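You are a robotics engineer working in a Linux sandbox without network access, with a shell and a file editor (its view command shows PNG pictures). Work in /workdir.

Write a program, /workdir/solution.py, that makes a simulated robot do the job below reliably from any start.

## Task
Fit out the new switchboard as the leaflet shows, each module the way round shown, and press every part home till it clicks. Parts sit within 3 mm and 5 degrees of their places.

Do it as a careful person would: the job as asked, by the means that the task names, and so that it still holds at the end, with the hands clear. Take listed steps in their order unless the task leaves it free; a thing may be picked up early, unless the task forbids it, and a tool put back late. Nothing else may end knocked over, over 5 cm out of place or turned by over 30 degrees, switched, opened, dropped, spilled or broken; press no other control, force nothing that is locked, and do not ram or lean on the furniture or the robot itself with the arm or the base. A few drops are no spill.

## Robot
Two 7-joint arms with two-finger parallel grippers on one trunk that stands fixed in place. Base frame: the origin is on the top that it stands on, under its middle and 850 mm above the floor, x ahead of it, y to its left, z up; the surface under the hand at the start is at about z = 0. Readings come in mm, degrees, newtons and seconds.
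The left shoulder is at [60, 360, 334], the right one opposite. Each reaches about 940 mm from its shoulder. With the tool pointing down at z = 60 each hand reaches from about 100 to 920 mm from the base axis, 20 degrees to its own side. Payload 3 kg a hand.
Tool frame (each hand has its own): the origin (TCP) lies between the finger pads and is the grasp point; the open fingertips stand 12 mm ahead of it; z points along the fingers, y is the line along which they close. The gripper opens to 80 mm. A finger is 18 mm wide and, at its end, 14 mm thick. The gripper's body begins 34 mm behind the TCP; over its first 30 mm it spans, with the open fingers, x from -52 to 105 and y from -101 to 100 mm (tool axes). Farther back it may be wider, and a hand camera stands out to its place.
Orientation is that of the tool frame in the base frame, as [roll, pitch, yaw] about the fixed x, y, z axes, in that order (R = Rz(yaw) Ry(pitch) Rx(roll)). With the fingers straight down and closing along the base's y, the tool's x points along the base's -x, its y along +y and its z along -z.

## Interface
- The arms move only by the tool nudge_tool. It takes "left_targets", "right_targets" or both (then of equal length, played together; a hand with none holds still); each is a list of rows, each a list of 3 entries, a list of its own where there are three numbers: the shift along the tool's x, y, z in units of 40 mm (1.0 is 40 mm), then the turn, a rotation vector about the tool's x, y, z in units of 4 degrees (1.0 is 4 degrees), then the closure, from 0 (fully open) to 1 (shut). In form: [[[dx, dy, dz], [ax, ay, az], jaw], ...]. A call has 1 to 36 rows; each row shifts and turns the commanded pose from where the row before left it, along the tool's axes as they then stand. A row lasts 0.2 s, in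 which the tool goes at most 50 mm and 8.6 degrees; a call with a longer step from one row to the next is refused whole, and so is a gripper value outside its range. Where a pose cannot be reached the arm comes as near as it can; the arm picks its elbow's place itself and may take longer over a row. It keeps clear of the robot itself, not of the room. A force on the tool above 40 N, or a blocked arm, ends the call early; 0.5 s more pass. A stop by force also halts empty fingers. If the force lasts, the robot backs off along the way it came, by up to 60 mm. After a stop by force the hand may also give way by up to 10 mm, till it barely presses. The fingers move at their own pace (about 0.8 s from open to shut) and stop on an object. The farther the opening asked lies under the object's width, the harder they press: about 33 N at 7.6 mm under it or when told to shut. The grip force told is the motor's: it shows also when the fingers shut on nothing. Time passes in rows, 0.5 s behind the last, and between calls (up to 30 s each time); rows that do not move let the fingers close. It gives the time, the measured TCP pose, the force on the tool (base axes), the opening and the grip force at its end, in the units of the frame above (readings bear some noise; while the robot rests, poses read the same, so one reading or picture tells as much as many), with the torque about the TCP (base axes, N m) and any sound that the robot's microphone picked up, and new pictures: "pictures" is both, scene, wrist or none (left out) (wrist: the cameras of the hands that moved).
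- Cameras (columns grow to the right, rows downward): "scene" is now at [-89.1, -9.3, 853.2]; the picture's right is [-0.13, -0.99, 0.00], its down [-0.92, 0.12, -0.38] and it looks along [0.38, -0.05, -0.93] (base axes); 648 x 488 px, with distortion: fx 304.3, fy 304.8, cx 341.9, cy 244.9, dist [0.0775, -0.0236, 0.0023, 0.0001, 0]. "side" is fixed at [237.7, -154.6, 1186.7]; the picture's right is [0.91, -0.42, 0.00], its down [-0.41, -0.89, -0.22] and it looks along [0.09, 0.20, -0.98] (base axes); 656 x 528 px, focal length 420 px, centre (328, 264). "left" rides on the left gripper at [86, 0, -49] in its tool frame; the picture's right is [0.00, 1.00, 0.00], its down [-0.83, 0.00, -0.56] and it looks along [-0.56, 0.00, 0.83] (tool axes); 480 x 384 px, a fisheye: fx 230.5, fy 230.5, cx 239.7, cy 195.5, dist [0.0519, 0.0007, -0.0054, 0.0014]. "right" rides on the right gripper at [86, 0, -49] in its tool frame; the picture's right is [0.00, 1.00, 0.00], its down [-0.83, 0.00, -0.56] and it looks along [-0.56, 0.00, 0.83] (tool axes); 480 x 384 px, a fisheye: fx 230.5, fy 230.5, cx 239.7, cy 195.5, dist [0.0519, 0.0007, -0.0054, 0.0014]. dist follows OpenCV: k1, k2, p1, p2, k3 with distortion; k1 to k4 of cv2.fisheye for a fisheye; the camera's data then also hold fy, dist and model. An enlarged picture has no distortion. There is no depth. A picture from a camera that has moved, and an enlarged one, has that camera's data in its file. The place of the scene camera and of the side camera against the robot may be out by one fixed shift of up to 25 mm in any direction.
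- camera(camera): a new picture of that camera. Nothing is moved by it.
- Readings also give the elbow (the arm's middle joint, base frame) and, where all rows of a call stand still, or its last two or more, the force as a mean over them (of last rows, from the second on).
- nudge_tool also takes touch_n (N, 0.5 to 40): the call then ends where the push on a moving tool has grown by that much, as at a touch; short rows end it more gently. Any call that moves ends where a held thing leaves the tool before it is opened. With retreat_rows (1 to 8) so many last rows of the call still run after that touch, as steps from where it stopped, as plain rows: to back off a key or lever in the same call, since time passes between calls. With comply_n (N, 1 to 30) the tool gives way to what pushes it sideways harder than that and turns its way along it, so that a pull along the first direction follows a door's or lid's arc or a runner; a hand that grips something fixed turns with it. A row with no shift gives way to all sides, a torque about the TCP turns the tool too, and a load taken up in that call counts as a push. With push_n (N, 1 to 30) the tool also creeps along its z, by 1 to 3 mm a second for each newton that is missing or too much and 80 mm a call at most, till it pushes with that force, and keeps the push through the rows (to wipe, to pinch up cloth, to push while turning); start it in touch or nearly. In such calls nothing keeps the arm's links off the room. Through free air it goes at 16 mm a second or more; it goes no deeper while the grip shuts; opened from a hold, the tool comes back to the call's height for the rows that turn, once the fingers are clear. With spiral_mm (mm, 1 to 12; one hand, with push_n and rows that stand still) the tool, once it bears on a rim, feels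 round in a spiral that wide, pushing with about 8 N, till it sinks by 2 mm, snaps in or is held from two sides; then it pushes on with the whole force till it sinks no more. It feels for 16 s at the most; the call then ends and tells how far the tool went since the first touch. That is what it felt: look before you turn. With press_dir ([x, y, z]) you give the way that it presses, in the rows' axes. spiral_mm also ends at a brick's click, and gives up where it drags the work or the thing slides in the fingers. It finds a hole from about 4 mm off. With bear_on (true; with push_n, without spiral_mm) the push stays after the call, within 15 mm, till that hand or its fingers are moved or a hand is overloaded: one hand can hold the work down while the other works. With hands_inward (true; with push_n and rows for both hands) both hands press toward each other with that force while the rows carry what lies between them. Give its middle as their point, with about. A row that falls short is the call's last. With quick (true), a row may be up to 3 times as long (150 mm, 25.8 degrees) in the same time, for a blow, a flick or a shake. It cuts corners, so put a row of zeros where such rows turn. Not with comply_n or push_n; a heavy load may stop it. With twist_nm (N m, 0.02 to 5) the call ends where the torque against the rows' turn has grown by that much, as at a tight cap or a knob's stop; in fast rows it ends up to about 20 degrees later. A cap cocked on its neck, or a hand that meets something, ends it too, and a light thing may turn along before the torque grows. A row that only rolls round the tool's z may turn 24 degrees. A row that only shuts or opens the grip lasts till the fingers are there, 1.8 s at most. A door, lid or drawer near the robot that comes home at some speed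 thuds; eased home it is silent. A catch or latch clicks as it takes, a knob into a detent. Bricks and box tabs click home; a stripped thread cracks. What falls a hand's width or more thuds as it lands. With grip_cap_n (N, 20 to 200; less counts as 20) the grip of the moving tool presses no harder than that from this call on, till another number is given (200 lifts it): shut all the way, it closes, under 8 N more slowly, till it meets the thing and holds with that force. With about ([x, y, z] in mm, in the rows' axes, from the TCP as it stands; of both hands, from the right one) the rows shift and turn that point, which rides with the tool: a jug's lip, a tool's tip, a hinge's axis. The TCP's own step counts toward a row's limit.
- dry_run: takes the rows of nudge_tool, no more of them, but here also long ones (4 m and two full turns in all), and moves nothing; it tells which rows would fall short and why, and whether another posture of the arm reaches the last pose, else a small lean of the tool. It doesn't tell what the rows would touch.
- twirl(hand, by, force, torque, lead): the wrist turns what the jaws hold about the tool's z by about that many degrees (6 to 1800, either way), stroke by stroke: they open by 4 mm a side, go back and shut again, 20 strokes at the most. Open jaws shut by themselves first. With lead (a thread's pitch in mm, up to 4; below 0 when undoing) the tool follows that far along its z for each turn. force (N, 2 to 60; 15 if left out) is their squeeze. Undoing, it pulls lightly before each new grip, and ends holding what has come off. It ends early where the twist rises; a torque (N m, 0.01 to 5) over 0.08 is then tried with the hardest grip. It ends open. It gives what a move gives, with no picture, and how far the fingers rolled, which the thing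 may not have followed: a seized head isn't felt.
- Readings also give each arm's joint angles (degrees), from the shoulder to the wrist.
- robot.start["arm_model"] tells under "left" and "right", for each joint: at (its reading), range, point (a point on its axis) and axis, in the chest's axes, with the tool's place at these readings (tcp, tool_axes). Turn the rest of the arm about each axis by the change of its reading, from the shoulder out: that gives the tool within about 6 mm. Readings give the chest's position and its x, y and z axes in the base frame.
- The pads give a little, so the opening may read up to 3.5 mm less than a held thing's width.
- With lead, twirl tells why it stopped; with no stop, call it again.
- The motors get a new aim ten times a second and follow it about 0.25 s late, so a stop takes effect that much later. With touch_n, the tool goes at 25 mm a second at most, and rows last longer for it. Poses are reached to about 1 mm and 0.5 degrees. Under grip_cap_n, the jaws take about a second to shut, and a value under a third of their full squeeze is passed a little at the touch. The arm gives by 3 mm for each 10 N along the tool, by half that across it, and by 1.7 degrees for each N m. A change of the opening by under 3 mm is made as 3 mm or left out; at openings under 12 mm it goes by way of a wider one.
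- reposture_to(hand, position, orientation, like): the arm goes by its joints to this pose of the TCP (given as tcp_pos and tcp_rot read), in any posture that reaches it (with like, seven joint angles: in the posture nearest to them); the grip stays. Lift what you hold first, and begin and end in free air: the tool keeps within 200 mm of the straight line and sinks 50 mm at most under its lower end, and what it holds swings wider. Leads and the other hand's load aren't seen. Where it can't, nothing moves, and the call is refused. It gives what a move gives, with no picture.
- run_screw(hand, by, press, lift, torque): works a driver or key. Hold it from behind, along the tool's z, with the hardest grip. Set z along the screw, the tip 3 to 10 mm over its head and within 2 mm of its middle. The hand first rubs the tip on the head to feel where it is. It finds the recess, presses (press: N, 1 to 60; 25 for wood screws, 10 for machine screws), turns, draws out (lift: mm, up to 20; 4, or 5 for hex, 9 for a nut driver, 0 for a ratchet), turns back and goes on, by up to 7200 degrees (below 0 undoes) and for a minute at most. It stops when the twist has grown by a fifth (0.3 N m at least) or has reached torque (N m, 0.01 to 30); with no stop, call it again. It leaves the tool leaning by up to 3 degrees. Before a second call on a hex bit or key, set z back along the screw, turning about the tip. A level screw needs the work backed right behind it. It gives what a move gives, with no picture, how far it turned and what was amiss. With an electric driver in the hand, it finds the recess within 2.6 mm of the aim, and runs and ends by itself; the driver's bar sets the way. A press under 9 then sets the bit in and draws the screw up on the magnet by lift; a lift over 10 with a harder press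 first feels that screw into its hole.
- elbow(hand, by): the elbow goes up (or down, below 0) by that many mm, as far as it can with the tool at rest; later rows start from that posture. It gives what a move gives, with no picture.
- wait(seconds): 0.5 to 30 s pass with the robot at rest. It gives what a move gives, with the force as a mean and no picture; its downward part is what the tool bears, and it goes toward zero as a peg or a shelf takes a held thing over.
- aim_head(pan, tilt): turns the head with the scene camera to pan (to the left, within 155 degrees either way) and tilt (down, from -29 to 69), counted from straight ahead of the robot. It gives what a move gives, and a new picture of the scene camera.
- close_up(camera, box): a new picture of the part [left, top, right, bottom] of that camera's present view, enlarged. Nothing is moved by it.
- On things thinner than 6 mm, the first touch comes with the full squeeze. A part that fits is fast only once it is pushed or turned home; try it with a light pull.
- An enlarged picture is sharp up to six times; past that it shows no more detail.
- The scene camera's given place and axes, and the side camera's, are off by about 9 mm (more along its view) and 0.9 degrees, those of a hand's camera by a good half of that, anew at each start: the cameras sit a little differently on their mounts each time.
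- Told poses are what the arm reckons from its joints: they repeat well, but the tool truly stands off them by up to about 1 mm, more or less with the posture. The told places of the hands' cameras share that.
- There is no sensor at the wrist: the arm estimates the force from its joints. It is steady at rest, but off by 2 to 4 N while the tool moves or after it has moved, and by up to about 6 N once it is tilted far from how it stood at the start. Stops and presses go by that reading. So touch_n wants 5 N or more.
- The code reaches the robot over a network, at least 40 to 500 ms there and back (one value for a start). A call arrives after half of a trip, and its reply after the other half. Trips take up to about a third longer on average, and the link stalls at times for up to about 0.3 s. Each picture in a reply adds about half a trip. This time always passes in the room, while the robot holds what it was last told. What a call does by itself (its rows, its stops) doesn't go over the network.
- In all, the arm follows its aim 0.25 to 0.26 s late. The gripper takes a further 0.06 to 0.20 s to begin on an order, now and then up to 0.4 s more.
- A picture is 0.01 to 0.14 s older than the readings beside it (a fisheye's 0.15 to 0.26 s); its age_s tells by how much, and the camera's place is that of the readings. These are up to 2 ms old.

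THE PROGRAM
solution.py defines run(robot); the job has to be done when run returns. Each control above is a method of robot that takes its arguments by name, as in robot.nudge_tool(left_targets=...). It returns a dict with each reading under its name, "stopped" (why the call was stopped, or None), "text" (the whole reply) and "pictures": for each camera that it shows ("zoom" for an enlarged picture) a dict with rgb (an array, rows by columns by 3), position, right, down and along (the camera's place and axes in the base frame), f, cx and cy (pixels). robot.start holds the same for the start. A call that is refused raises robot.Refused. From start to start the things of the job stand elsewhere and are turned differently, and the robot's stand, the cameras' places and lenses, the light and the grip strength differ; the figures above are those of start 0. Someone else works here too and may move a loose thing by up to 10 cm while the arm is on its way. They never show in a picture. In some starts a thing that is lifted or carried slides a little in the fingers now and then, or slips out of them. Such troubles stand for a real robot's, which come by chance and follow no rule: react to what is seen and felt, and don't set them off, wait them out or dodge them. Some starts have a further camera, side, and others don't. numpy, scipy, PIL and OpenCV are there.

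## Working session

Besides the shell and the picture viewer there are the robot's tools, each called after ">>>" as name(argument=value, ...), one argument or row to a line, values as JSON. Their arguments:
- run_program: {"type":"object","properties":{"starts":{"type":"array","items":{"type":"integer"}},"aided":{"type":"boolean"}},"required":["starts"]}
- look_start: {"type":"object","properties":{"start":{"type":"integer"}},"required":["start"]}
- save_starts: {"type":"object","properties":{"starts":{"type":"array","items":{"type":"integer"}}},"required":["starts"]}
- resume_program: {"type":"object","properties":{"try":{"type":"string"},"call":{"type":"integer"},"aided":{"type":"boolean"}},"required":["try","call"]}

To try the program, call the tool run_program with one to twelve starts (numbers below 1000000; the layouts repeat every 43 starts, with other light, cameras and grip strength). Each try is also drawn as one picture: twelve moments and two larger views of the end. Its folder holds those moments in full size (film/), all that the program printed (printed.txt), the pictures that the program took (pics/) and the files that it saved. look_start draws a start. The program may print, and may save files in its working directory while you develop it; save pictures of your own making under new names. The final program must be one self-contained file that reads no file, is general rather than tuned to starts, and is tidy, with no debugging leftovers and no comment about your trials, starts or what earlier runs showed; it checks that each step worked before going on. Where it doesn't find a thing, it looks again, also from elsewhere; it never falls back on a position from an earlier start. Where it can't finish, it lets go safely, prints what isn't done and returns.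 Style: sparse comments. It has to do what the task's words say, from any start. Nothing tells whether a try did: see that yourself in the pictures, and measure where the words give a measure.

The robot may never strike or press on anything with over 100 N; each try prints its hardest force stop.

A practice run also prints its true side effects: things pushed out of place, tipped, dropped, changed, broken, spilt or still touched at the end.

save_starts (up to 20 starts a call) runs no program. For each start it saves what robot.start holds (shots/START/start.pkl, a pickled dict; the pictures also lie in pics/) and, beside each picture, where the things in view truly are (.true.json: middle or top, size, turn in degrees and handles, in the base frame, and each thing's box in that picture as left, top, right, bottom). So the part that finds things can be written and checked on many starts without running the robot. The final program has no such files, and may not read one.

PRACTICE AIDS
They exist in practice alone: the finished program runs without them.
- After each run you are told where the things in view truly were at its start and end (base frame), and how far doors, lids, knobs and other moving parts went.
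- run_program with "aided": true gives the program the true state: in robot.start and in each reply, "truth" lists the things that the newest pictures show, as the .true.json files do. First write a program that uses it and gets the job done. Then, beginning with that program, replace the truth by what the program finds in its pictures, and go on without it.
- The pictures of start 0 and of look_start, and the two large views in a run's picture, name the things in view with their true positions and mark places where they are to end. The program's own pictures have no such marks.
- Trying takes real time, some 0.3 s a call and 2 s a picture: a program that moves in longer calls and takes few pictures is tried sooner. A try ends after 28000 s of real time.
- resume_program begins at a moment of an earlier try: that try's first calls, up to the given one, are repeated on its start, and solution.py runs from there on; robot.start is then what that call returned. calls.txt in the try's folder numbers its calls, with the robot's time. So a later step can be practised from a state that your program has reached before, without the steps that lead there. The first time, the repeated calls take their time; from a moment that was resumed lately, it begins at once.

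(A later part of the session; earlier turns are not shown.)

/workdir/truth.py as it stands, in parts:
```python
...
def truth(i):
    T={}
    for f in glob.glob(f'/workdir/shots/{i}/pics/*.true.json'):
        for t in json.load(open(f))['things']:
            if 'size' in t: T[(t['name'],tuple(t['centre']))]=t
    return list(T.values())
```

View /workdir/v/a.png

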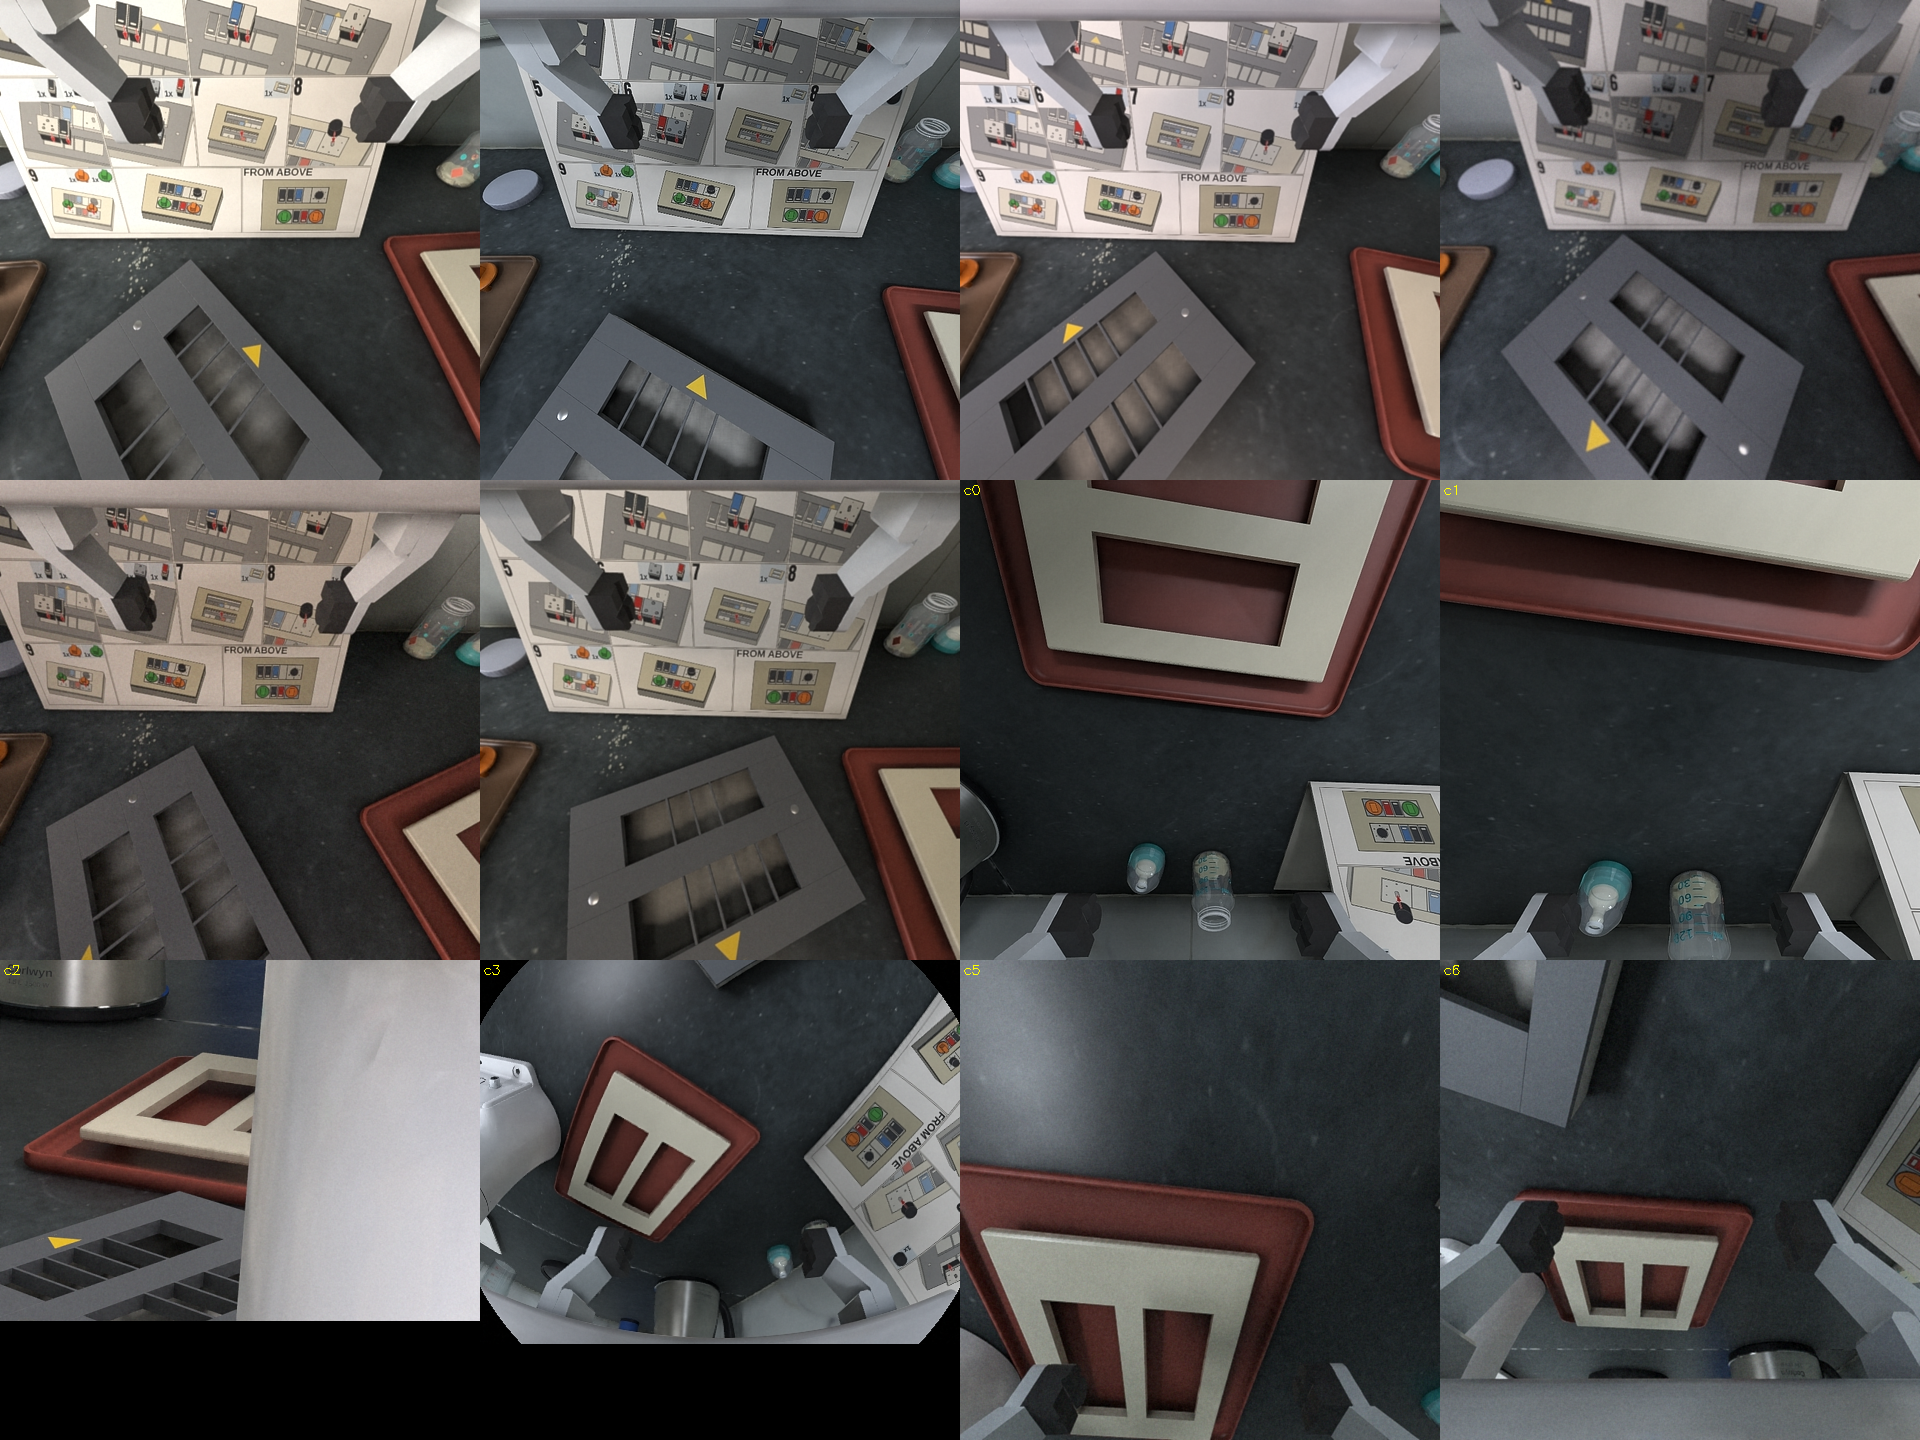

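```bash
cd /workdir && ls && cat kin.py && cat lib0.py && cat vis0.py && cat truth.py && cat mont.py
```

```text
cal0.py
e1.py
geo0.py
k1.npy
kin.py
lib0.py
mont.py
pics
runs
shots
solution.py
start0
truth.py
v
vis0.py
import numpy as np
from scipy.spatial.transform import Rotation as Ro
def rot(axis,deg): return Ro.from_euler(axis,deg,degrees=True).as_matrix()
LIM=np.array([[-164,164],[-99,99],[-164,164],[6,174],[-164,164],[-33,179],[-209,119.]])
class Kin:
    def __init__(s,start,side):
        s.sign=1 if side=='right' else -1
        s.S=np.array(start['chest position'])+start['arm_model'][side]['point'][0]
    def fk(s,q):
        g=s.sign
        R3=rot('ZYZ',[g*q[0],q[1],g*q[2]]);R4=R3@rot('y',q[3]);R6=R4@rot('ZY',[g*q[4],q[5]])
        E=s.S+R3@[82.5,0,316];W=E+R4@[-82.5,0,384]
        return W+R6@[-88,0,207],R6@rot('z',g*q[6]),E,W
    def ik(s,p,R,step=3):
        g=s.sign;q7=np.arange(LIM[6,0]+1,LIM[6,1],step)
        R6=R@rot('z',-g*q7[:,None]);v=p-R6@[-88,0,207]-s.S;d=np.linalg.norm(v,axis=1)
        l1,l2=np.hypot(82.5,316),np.hypot(82.5,384)
        with np.errstate(invalid='ignore'):
            q4=np.arctan2(82.5,316)+np.arctan2(82.5,384)+np.arccos((d*d-l1*l1-l2*l2)/(2*l1*l2))
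            a=82.5*np.cos(q4)-316*np.sin(q4)-82.5;b=82.5*np.sin(q4)+316*np.cos(q4)+384
            v6=np.einsum('nji,nj->ni',R6,v);t=np.arcsin(-g*v6[:,1]/a)
        ok=np.isfinite(t);out=[np.zeros((0,7))]
        if ok.any():
            R6,v6,a,b,t,q4,q7=(x[ok] for x in (R6,v6,a,b,t,q4,q7))
            for q5 in (t,np.where(t>0,np.pi,-np.pi)-t):
                q6=(np.arctan2(a*np.cos(q5),b)-np.arctan2(v6[:,0],v6[:,2])+1.5)%(2*np.pi)-1.5
                R3=R6@Ro.from_euler('YZY',np.c_[q4,g*q5,q6]).inv().as_matrix()
                e=np.c_[np.arctan2(R3[:,1,2],R3[:,0,2]),np.arccos(np.clip(R3[:,2,2],-1,1)),np.arctan2(R3[:,2,1],-R3[:,2,0])]
                for f in (e,e*[1,-1,1]-np.pi*np.sign(e)*[1,0,1]):
                    out.append(np.c_[np.degrees(np.c_[f*[g,1,g],q4,q5,q6]),q7])
        Q=np.vstack(out)
        return Q[((Q>LIM[:,0])&(Q<LIM[:,1])).all(1)]
import numpy as np, cv2, pickle
from scipy.spatial.transform import Rotation as Ro
np.set_printoptions(precision=2,suppress=True,linewidth=220)
def down(yaw,pitch=0):
    c,s=np.cos(np.radians(yaw)),np.sin(np.radians(yaw))
    return np.array([[c,s,0],[s,-c,0],[0,0,-1.]])@Ro.from_euler('y',pitch,degrees=True).as_matrix()
class Arm:
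    def __init__(s,robot,side):
        s.robot=robot;s.side=side;s.r=robot.start;s.jaw=1-s.r[side+'_width']/80 if s.r[side+'_width']<79 else 0;s.n=0
        s.cp,s.cR=s.p,s.R
        if 'arm_model' in robot.start: s.K=Kin(robot.start,side)
        else: s.K=Kin({'chest position':[0,0,334],'arm_model':{side:{'point':[[60,360 if side=='left' else -360,0]]}}},side)
    @property
    def p(s): return np.array(s.r[s.side+'_tcp_pos'],float)
    @property
    def q(s): return np.array(s.r[s.side+'_joint angles'],float)
    @property
    def R(s): return Ro.from_euler('xyz',s.r[s.side+'_tcp_rot'],degrees=True).as_matrix()
    def rows(s,p,R,jaw=None,step=40,turn=8,p0=None,R0=None):
        if jaw is not None: s.jaw=jaw
        p0=s.cp if p0 is None else p0;R0=s.cR if R0 is None else R0
        d=np.array(p,float)-p0;rv=Ro.from_matrix(R0.T@R).as_rotvec(degrees=True)
        n=int(max(1,np.ceil(np.linalg.norm(d)/step),np.ceil(np.linalg.norm(rv)/turn)))
        out=[];Rk=R0
        for k in range(n):
            out.append([(Rk.T@d/n/40).tolist(),(rv/n/4).tolist(),s.jaw]);Rk=Rk@Ro.from_rotvec(rv/n,degrees=True).as_matrix()
        return out
    def go(s,p=None,R=None,jaw=None,step=40,**kw):
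        R=s.cR if R is None else R;p=s.cp if p is None else np.array(p,float);t=s.r['time']
        rows=s.rows(p,R,jaw,step)
        while rows:
            s.r=s.robot.nudge_tool(**{s.side+'_targets':rows[:36]},**kw);rows=rows[36:]
            if s.r['stopped']:break
        s.show('go',np.round(p,1),np.round(s.p-p,2),np.round(Ro.from_matrix(R.T@s.R).as_rotvec(degrees=True),2),'dt',round(s.r['time']-t,1))
        s.cp,s.cR=(s.p,s.R) if s.r["stopped"] or "out of reach" in s.r["text"] else (p,R)
        return s.r
    def show(s,*a):
        r=s.r;h=s.side
        extra=[l for l in r['text'].split('\n') if not l.startswith(('left_','right_','time','chest','head','left joints','right joints','stops so'))]
        print(h[0],*a,'q',np.round(s.q).astype(int),'F',r[h+'_wrist_force'],'w',r[h+'_width'],*extra)
    def post(s,p,R,like):
        p=np.array(p,float);Q=s.K.ik(p,R);like=np.array(like,float)
        q=Q[np.argmin(np.nansum((Q-like)**2,1))]
        return s.joints(q)
    def joints(s,q):
        p,R=s.K.fk(q)[:2];t=s.r['time']
        try: s.r=s.robot.reposture_to(hand=s.side,position=p.tolist(),orientation=Ro.from_matrix(R).as_euler('xyz',degrees=True).tolist(),like=q.tolist())
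        except s.robot.Refused as e:
            print('REFUSED',p,np.round(q),e);return False
        s.cp,s.cR=p,R
        s.show('post',p,np.round(s.p-p,2),np.round(q).astype(int),'dt',round(s.r['time']-t,1));return True
    def pic(s,name,box=None,cam=None):
        cam=cam or s.side
        r=s.robot.camera(camera=cam) if box is None else s.robot.close_up(camera=cam,box=box)
        p=list(r['pictures'].values())[0]
        p['tcp']=s.p;p['R']=s.R;p['truth']=r.get('truth');p['width']=s.r[s.side+'_width']
        pickle.dump(p,open(name+'.pkl','wb'));cv2.imwrite(name+'.png',p['rgb'][:,:,::-1])
        return p
    def zoomat(s,name,X,half=40):
        Rt=s.R;c=s.p+Rt@[86,0,-49];A=Rt@np.array([[0,1,0],[-.826,0,-.563],[-.563,0,.826]]).T
        v=A.T@(np.array(X)-c);th=np.arctan2(np.hypot(v[0],v[1]),v[2]);u=230.5*th*(1+.0519*th*th)*v[:2]/np.hypot(v[0],v[1])+[239.7,195.5]
        u=np.clip(u,half,[480-half,384-half])
        return s.pic(name,[int(u[0]-half),int(u[1]-half),int(u[0]+half),int(u[1]+half)])
N=np.nan
def near(A,p,R,like):
    Q=A.K.ik(np.array(p,float),R);return Q[np.argmin(np.nansum((Q-np.array(like,float))**2,1))]
def walk(A,q,n=None):
    q0=A.q;n=n or int(np.ceil(np.abs(q-q0).max()/50))
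    for k in range(n):
        if not A.joints(q0+(q-q0)*(k+1)/n): raise RuntimeError('refused')
import numpy as np,cv2,pickle
from scipy.spatial.transform import Rotation as Ro
from scipy.optimize import least_squares
def load(f): return pickle.load(open(f+'.pkl','rb'))
def cam(p,k):
    A=Ro.from_matrix(np.array([p['right'],p['down'],p['along']]).T).as_matrix()
    return np.array(p['position'])+A@k[:3],A@Ro.from_rotvec(np.radians(k[3:6])).as_matrix()
def proj(p,k,X):
    c,A=cam(p,k);v=(np.asarray(X,float)-c)@A
    if p.get('model')=='fisheye':
        r=np.hypot(v[...,0],v[...,1])+1e-9;t=np.arctan2(r,v[...,2]);d=p['dist'];t2=t*t
        s=t*(1+t2*(d[0]+t2*(d[1]+t2*(d[2]+t2*d[3]))))/r
    else: s=1/v[...,2]
    return v[...,:2]*s[...,None]*p['f']+[p['cx'],p['cy']]
def ray(p,k,u):
    c,A=cam(p,k);m=(np.asarray(u,float)-[p['cx'],p['cy']])/p['f']
    if p.get('model')=='fisheye':
        r=np.linalg.norm(m,axis=-1)+1e-9;t=r.copy();d=p['dist']
        for _ in range(8): t2=t*t;t=r/(1+t2*(d[0]+t2*(d[1]+t2*(d[2]+t2*d[3]))))
        v=np.concatenate([m*(np.sin(t)/r)[...,None],np.cos(t)[...,None]],-1)
    else: v=np.concatenate([m,np.ones(m.shape[:-1]+(1,))],-1)
    return c,v@A.T
def onz(p,k,u,z):
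    c,v=ray(p,k,u);return c+v*((z-c[2])/v[...,2])[...,None]
def pose(x,y,z,yaw):
    return np.array([x,y,z],float),Ro.from_euler('z',yaw,degrees=True).as_matrix()
def ortho(p,k,T,w,h,res,z=0,c=(0,0)):
    xs=np.arange(-w/2,w/2,res)+c[0];ys=np.arange(h/2,-h/2,-res)+c[1]
    X=np.stack(list(np.meshgrid(xs,ys))+[np.full((len(ys),len(xs)),z)],-1)@T[1].T+T[0]
    u=proj(p,k,X).astype(np.float32)
    return cv2.remap(p['rgb'][:,:,::-1],u[...,0],u[...,1],cv2.INTER_CUBIC)
def grid(im,w,h,res,step=10,c=(0,0)):
    im=im.copy()
    for x in np.arange(np.ceil((c[0]-w/2)/step)*step,c[0]+w/2,step):
        i=int(round((x-c[0]+w/2)/res));im[::6,min(i,im.shape[1]-1)]=(0,255,255);cv2.putText(im,'%d'%x,(i+1,10),0,.35,(0,255,255))
    for y in np.arange(np.ceil((c[1]-h/2)/step)*step,c[1]+h/2,step):
        j=int(round((c[1]+h/2-y)/res));im[min(j,im.shape[0]-1),::6]=(0,255,255);cv2.putText(im,'%d'%y,(1,j-1),0,.35,(0,255,255))
    return im
import pickle,json,glob,numpy as np
def truth(i):
    T={}
    for f in glob.glob(f'/workdir/shots/{i}/pics/*.true.json'):
        for t in json.load(open(f))['things']:
            if 'size' in t: T[(t['name'],tuple(t['centre']))]=t
    return list(T.values())
import cv2,sys,numpy as np,glob
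def mont(files,cols,out='/workdir/v/a.png',size=None,label=True):
    ims=[cv2.imread(f) if isinstance(f,str) else f for f in files]
    h=size or max(i.shape[0] for i in ims);w=size or max(i.shape[1] for i in ims)
    rows=(len(ims)+cols-1)//cols;M=np.zeros((rows*h,cols*w,3),np.uint8)
    for k,i in enumerate(ims):
        if size:
            s=size/max(i.shape[:2]);i=cv2.resize(i,None,fx=s,fy=s,interpolation=cv2.INTER_AREA if s<1 else cv2.INTER_CUBIC)[:h,:w]
        if label and isinstance(files[k],str): i=i.copy();cv2.putText(i,files[k].split('/')[-1][:-4],(3,14),0,.45,(0,255,255),1)
        M[k//cols*h:k//cols*h+i.shape[0],k%cols*w:k%cols*w+i.shape[1]]=i
    cv2.imwrite(out,M)
if __name__=='__main__':
    d=sys.argv[1];cols=int(sys.argv[2]);size=int(sys.argv[3]) or None
    mont([f for n in sys.argv[4:] for f in sorted(glob.glob(f'{d}/{n}.png'))],cols,size=size)
```

```bash
cd /workdir && ls runs runs/009_start1 runs/010_start2 && cat e1.py && ls shots/1 shots/1/pics
```

```text
runs:
003_start1
004_start1
005_start2
006_start1
007_start1
008_start20
009_start1
010_start13
010_start2
010_start22
010_start27
010_start4
010_start9

runs/009_start1:
calls.txt
f30.pkl
f30.png
film
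film.png
g0.pkl
g0.png
g1.pkl
g1.png
g3.pkl
g3.png
g4.pkl
g4.png
g5.pkl
g5.png
g6.pkl
g6.png
g7.pkl
g7.png
g8.pkl
g8.png
g9.pkl
g9.png
pics
printed.txt
solution.py

runs/010_start2:
c0.pkl
c0.png
c1.pkl
c1.png
c2.pkl
c2.png
c3.pkl
c3.png
c4.pkl
c4.png
c5.pkl
c5.png
c6.pkl
c6.png
calls.txt
film
film.png
lf.pkl
lf.png
pics
printed.txt
solution.py
import re
def run(robot):
    A=Arm(robot,'right')
    T={t['name']:t for t in robot.start['truth']}
    c=np.array(T['cover plate']['centre']);yaw=T['cover plate']['yaw']
    b=T['blue bell push']['centre'][1] if 'blue bell push' in T else 215
    A.go([400,b-280,300],down(180))
    A.go([380,b-280,215],down(180))
    A.pic('lf',[60,40,420,330])
    if robot.start['right_tcp_pos'][0]!=557.6: return
    A.go([400,-340,200],down(180));A.pic('c0',[90,0,390,300])
    A.go([450,-340,120],down(180,-0));A.pic('c1',[90,0,390,300])
    A.pic('c2',[400,180,520,270],cam='scene')
    A.go([300,-200,200],down(120));A.pic('c3')
    A.go([330,-560,330],down(150))
    L=Arm(robot,'left')
    L.go([330,100,250],down(180));L.go([330,-200,150],down(84))
    def first(path):
        rows=[];p0=L.cp;P=[]
        for p in path:
            p=np.array(p,float);r=L.rows(p,L.cR,p0=p0,step=4);P+=[p0+(p-p0)*(k+1)/len(r) for k in range(len(r))];rows+=r;p0=p
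        t=robot.dry_run(left_targets=rows[:36])['text'];m=re.search(r'short: row (\d+).*?\(row \d+: (.{20})',t)
        return (np.round(P[int(m.group(1))-1]).tolist(),m.group(2)) if m else 'OK'
    for y in (-280,-300,-320,-340,-360):
        L.go([300,y,60],down(90))
        print(y,first([[300,y,31],[200,y,31]]),first([[200,y,60]]))
    L.pic('c4');L.go([300,-250,100],down(90));L.pic('c5',[90,0,390,300]);L.go([300,-100,100],down(90));L.pic('c6',[90,84,390,384])
shots/1:
pics
start.pkl

shots/1/pics:
000_left.json
000_left.png
000_left.true.json
000_right.json
000_right.png
000_right.true.json
000_scene.json
000_scene.png
000_scene.true.json
000_side.json
000_side.png
000_side.true.json
```

View /workdir/start0/pics/000_scene.png

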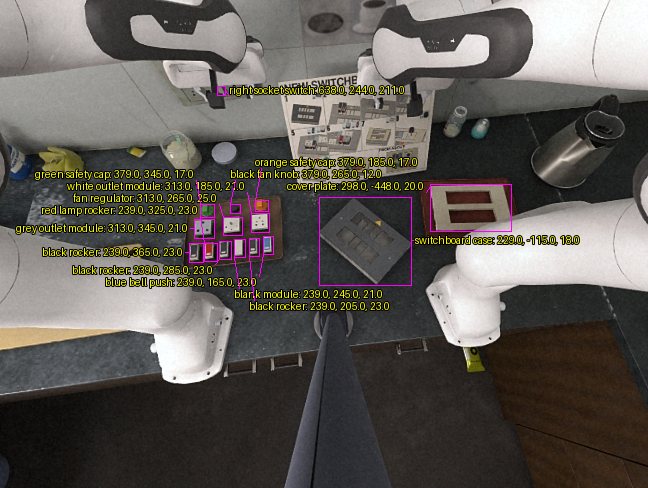

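```bash
cd /workdir && python3 mont.py runs/009_start1 3 480 'g0' 'g1' 'g3' 'g4' 'g5' 'g9' && cat runs/009_start1/solution.py | sed -n '/def run/,$p' && python3 -c "
from truth import *
for t in truth(1): print(t)
" && cat shots/1/pics/000_scene.true.json | head -c 1500
```

```text
def run(robot):
    L=Arm(robot,'left')
    def first(path):
        rows=[];p0=L.cp;P=[]
        for p in path:
            p=np.array(p,float);r=L.rows(p,L.cR,p0=p0,step=5);P+=[p0+(p-p0)*(k+1)/len(r) for k in range(len(r))];rows+=r;p0=p
        t=robot.dry_run(left_targets=rows[:36])['text'];m=re.search(r'short: row (\d+).*?\(row \d+: (.{20})',t)
        return (np.round(P[int(m.group(1))-1]).tolist(),m.group(2)) if m else 'OK'
    L.go([300,100,200],down(180))
    for yaw in (180,90):
        L.go([240,0,120],down(yaw))
        print('mast',yaw,[first([[240,0,z],[120,0,z]]) for z in (120,90,60)])
    L.go([300,150,150],down(120))
    walk(L,near(L,[300,415,110],down(0),[N,10,N,N,-148,N,N]))
    L.post([233,415,66],down(0),[N,10,N,N,-150,N,N])
    L.go(jaw=1-26/80)
    L.pic('f30',[160,160,320,320])
    L.go([233,415,41],step=5,touch_n=8)
    L.go(jaw=1)
    L.pic('g0',[160,160,320,320])
    L.go([233,415,65],step=8);L.go([245,415,80],step=8);L.go([290,400,110],step=15)
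    L.pic('g1',[160,160,320,320])
    walk(L,near(L,[271,30,130],down(72),[50,0,0,N,0,N,N]))
    L.pic('g3',[160,160,320,320])
    c,Rc=np.array([271,1,36]),rot('z',-18)
    s=c+Rc@[-56.25,32,0]+Rc@[0,.7,0]
    L.go(s+[0,0,45],down(72));L.pic('g4',[160,160,320,320]);
    L.go(s+[0,0,15],step=5,touch_n=8);L.pic('g5',[160,160,320,320])
    L.go(jaw=1-30/80);L.pic('g6',[160,160,320,320])
    L.go(s+[0,0,45]);L.pic('g7',[160,160,320,320])
    L.go(jaw=1)
    L.go(s+[0,0,18],step=5,touch_n=8);L.pic('g8',[160,160,320,320])
    for k in range(8): L.go(L.cp-[0,0,1.5])
    L.go(s+[0,0,45],jaw=1);L.pic('g9',[160,160,320,320])
{'name': 'switchboard case', 'centre': [271.0, 1.0, 18.0], 'size': [222.0, 152.0, 36.0], 'yaw': -18.0, 'tilt': 0, 'foot_top_z': [0.0, 36.0], 'box': [-33, -62, 127, 133]}
{'name': 'black rocker', 'centre': [233.0, 335.0, 23.0], 'size': [22.0, 44.0, 37.0], 'yaw': -90.0, 'tilt': 0, 'foot_top_z': [4.0, 41.0], 'box': [211, -35, 231, -3]}
{'name': 'black rocker', 'centre': [233.0, 415.0, 23.0], 'size': [22.0, 44.0, 37.0], 'yaw': -90.0, 'tilt': 0, 'foot_top_z': [4.0, 41.0], 'box': [267, -34, 292, -1]}
{'name': 'blue bell push', 'centre': [234.0, 215.0, 23.0], 'size': [22.0, 44.0, 37.0], 'yaw': -90.0, 'tilt': 0, 'foot_top_z': [4.0, 41.0], 'box': [123, -29, 161, 9]}
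{'name': 'blank module', 'centre': [234.0, 295.0, 21.0], 'size': [22.0, 44.0, 33.0], 'yaw': -90.0, 'tilt': 0, 'foot_top_z': [4.0, 37.0], 'box': [180, -34, 207, 0]}
{'name': 'fan regulator', 'centre': [307.0, 315.0, 25.0], 'size': [44.0, 44.0, 42.0], 'yaw': -90.0, 'tilt': 0, 'foot_top_z': [4.0, 47.0], 'box': [190, 13, 226, 44]}
{'name': 'white outlet module', 'centre': [308.0, 235.0, 21.0], 'size': [44.0, 44.0, 33.0], 'yaw': -90.0, 'tilt': 0, 'foot_top_z': [4.0, 37.0], 'box': [134, 16, 178, 51]}
{'name': 'black rocker', 'centre': [234.0, 255.0, 23.0], 'size': [22.0, 44.0, 37.0], 'yaw': -90.0, 'tilt': 0, 'foot_top_z': [4.0, 41.0], 'box': [150, -32, 184, 4]}
{'name': 'red lamp rocker', 'centre': [233.0, 375.0, 23.0], 'size': [22.0, 44.0, 37.0], 'yaw': -90.0, 'tilt': 0, 'foot_top_z': [4.0, 41.0], 'box': [242, -35, 261, -3]}
{'name': 'grey outlet module', 'centre': [307.0, 395.0, 21.0], 'size': [44.0, 44.0, 33.0], 'yaw': -90.0, 'tilt': 0, 'foot_top_z': [4.0, 37.0], 'box': [248, 13, 282, 44]}
{'name': 'black fan knob', 'centre': [373.0, 315.0, 12.0], 'size': [26.0, 26.0, 16.0], 'yaw': -90.0, 'tilt': 0, 'foot_top_z': [4.0, 20.0], 'box': [203, 63, 221, 79]}
{'name': 'green safety cap', 'centre': [373.0, 395.0, 17.0], 'size': [40.0, 40.0, 26.0], 'yaw': -90.0, 'tilt': 0, 'foot_top_z': [4.0, 31.0], 'box': [250, 58, 275, 83]}
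{'name': 'cover plate', 'centre': [252.0, -345.0, 20.0], 'size': [222.0, 152.0, 8.0], 'yaw': -82.0, 'tilt': 0, 'foot_top_z': [16.0, 24.0], 'box': [-26, 67, -10, 96]}
{'name': 'orange safety cap', 'centre': [374.0, 235.0, 17.0], 'size': [40.0, 40.0, 26.0], 'yaw': -90.0, 'tilt': 0, 'foot_top_z': [4.0, 31.0], 'box': [150, 61, 177, 87]}
{"time_s": 0.0, "things": [{"name": "switchboard case", "centre": [271.0, 1.0, 18.0], "size": [222.0, 152.0, 36.0], "yaw": -18.0, "tilt": 0, "foot_top_z": [0.0, 36.0], "box": [271, 239, 350, 334]}, {"name": "black rocker", "centre": [233.0, 335.0, 23.0], "size": [22.0, 44.0, 37.0], "yaw": -90.0, "tilt": 0, "foot_top_z": [4.0, 41.0], "box": [170, 300, 186, 321]}, {"name": "black rocker", "centre": [233.0, 415.0, 23.0], "size": [22.0, 44.0, 37.0], "yaw": -90.0, "tilt": 0, "foot_top_z": [4.0, 41.0], "box": [134, 303, 152, 325]}, {"name": "blue bell push", "centre": [234.0, 215.0, 23.0], "size": [22.0, 44.0, 37.0], "yaw": -90.0, "tilt": 0, "foot_top_z": [4.0, 41.0], "box": [222, 294, 235, 315]}, {"name": "blank module", "centre": [234.0, 295.0, 21.0], "size": [22.0, 44.0, 33.0], "yaw": -90.0, "tilt": 0, "foot_top_z": [4.0, 37.0], "box": [187, 298, 202, 319]}, {"name": "fan regulator", "centre": [307.0, 315.0, 25.0], "size": [44.0, 44.0, 42.0], "yaw": -90.0, "tilt": 0, "foot_top_z": [4.0, 47.0], "box": [178, 271, 201, 292]}, {"name": "white outlet module", "centre": [308.0, 235.0, 21.0], "size": [44.0, 44.0, 33.0], "yaw": -90.0, "tilt": 0, "foot_top_z": [4.0, 37.0], "box": [210, 268, 232, 289]}, {"name": "black rocker", "centre": [234.0, 255.0, 23.0], "size": [22.0, 44.0, 37.0], "yaw": -90.0, "tilt": 0, "foot_top_z": [4.0, 41.0], "box": [204, 296, 218, 317]}, {"name": "red lamp rocker", "centre": [233.0, 375.0, 23.0], "size": [22.0, 44.0, 37.0], "yaw":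 -90.0, "tilt": 0, "foot_top_
```

View /workdir/v/a.png

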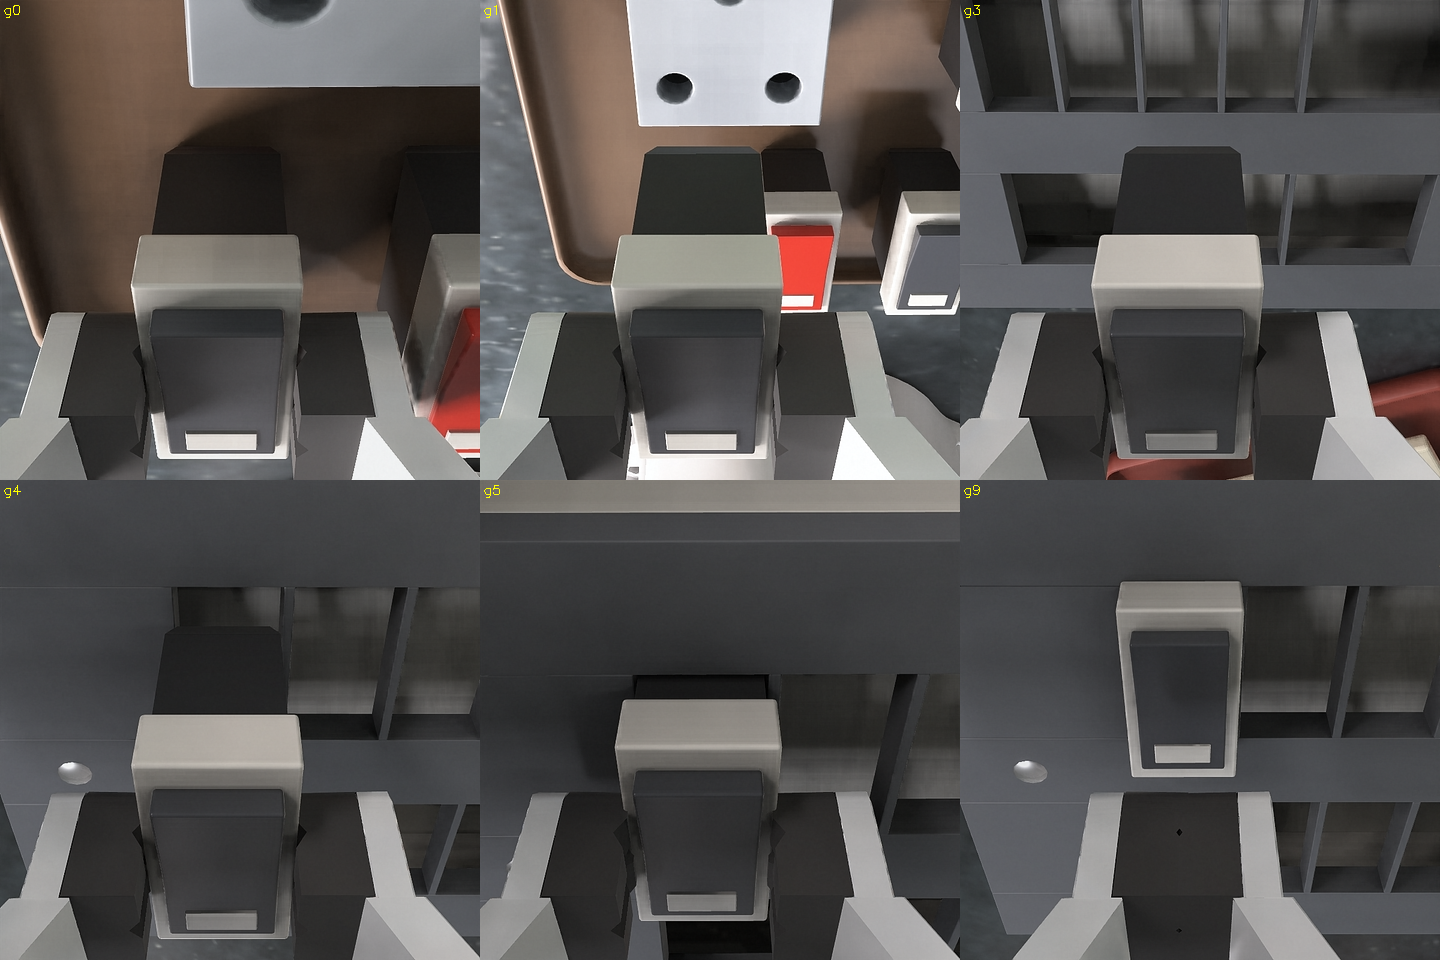

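```bash
cd /workdir && ls runs/006_start1/*.png runs/004_start1/*.png | xargs -n1 basename | tr '\n' ' ' && python3 mont.py runs/006_start1 5 320 'a_*'
```

```text
c0.png c1.png film.png k0.png k1.png k2.png k3.png k4.png k5.png k6.png k7.png t0.png t1.png t2.png t3.png t4.png t5.png t6.png t6b.png a_all.png a_all2.png a_blank.png a_blk.png a_blue.png a_fan.png a_gc.png a_go.png a_knob.png a_oc.png a_red.png a_wo.png f30.png f31.png film.png g0.png g1.png g2.png s1.png 
```

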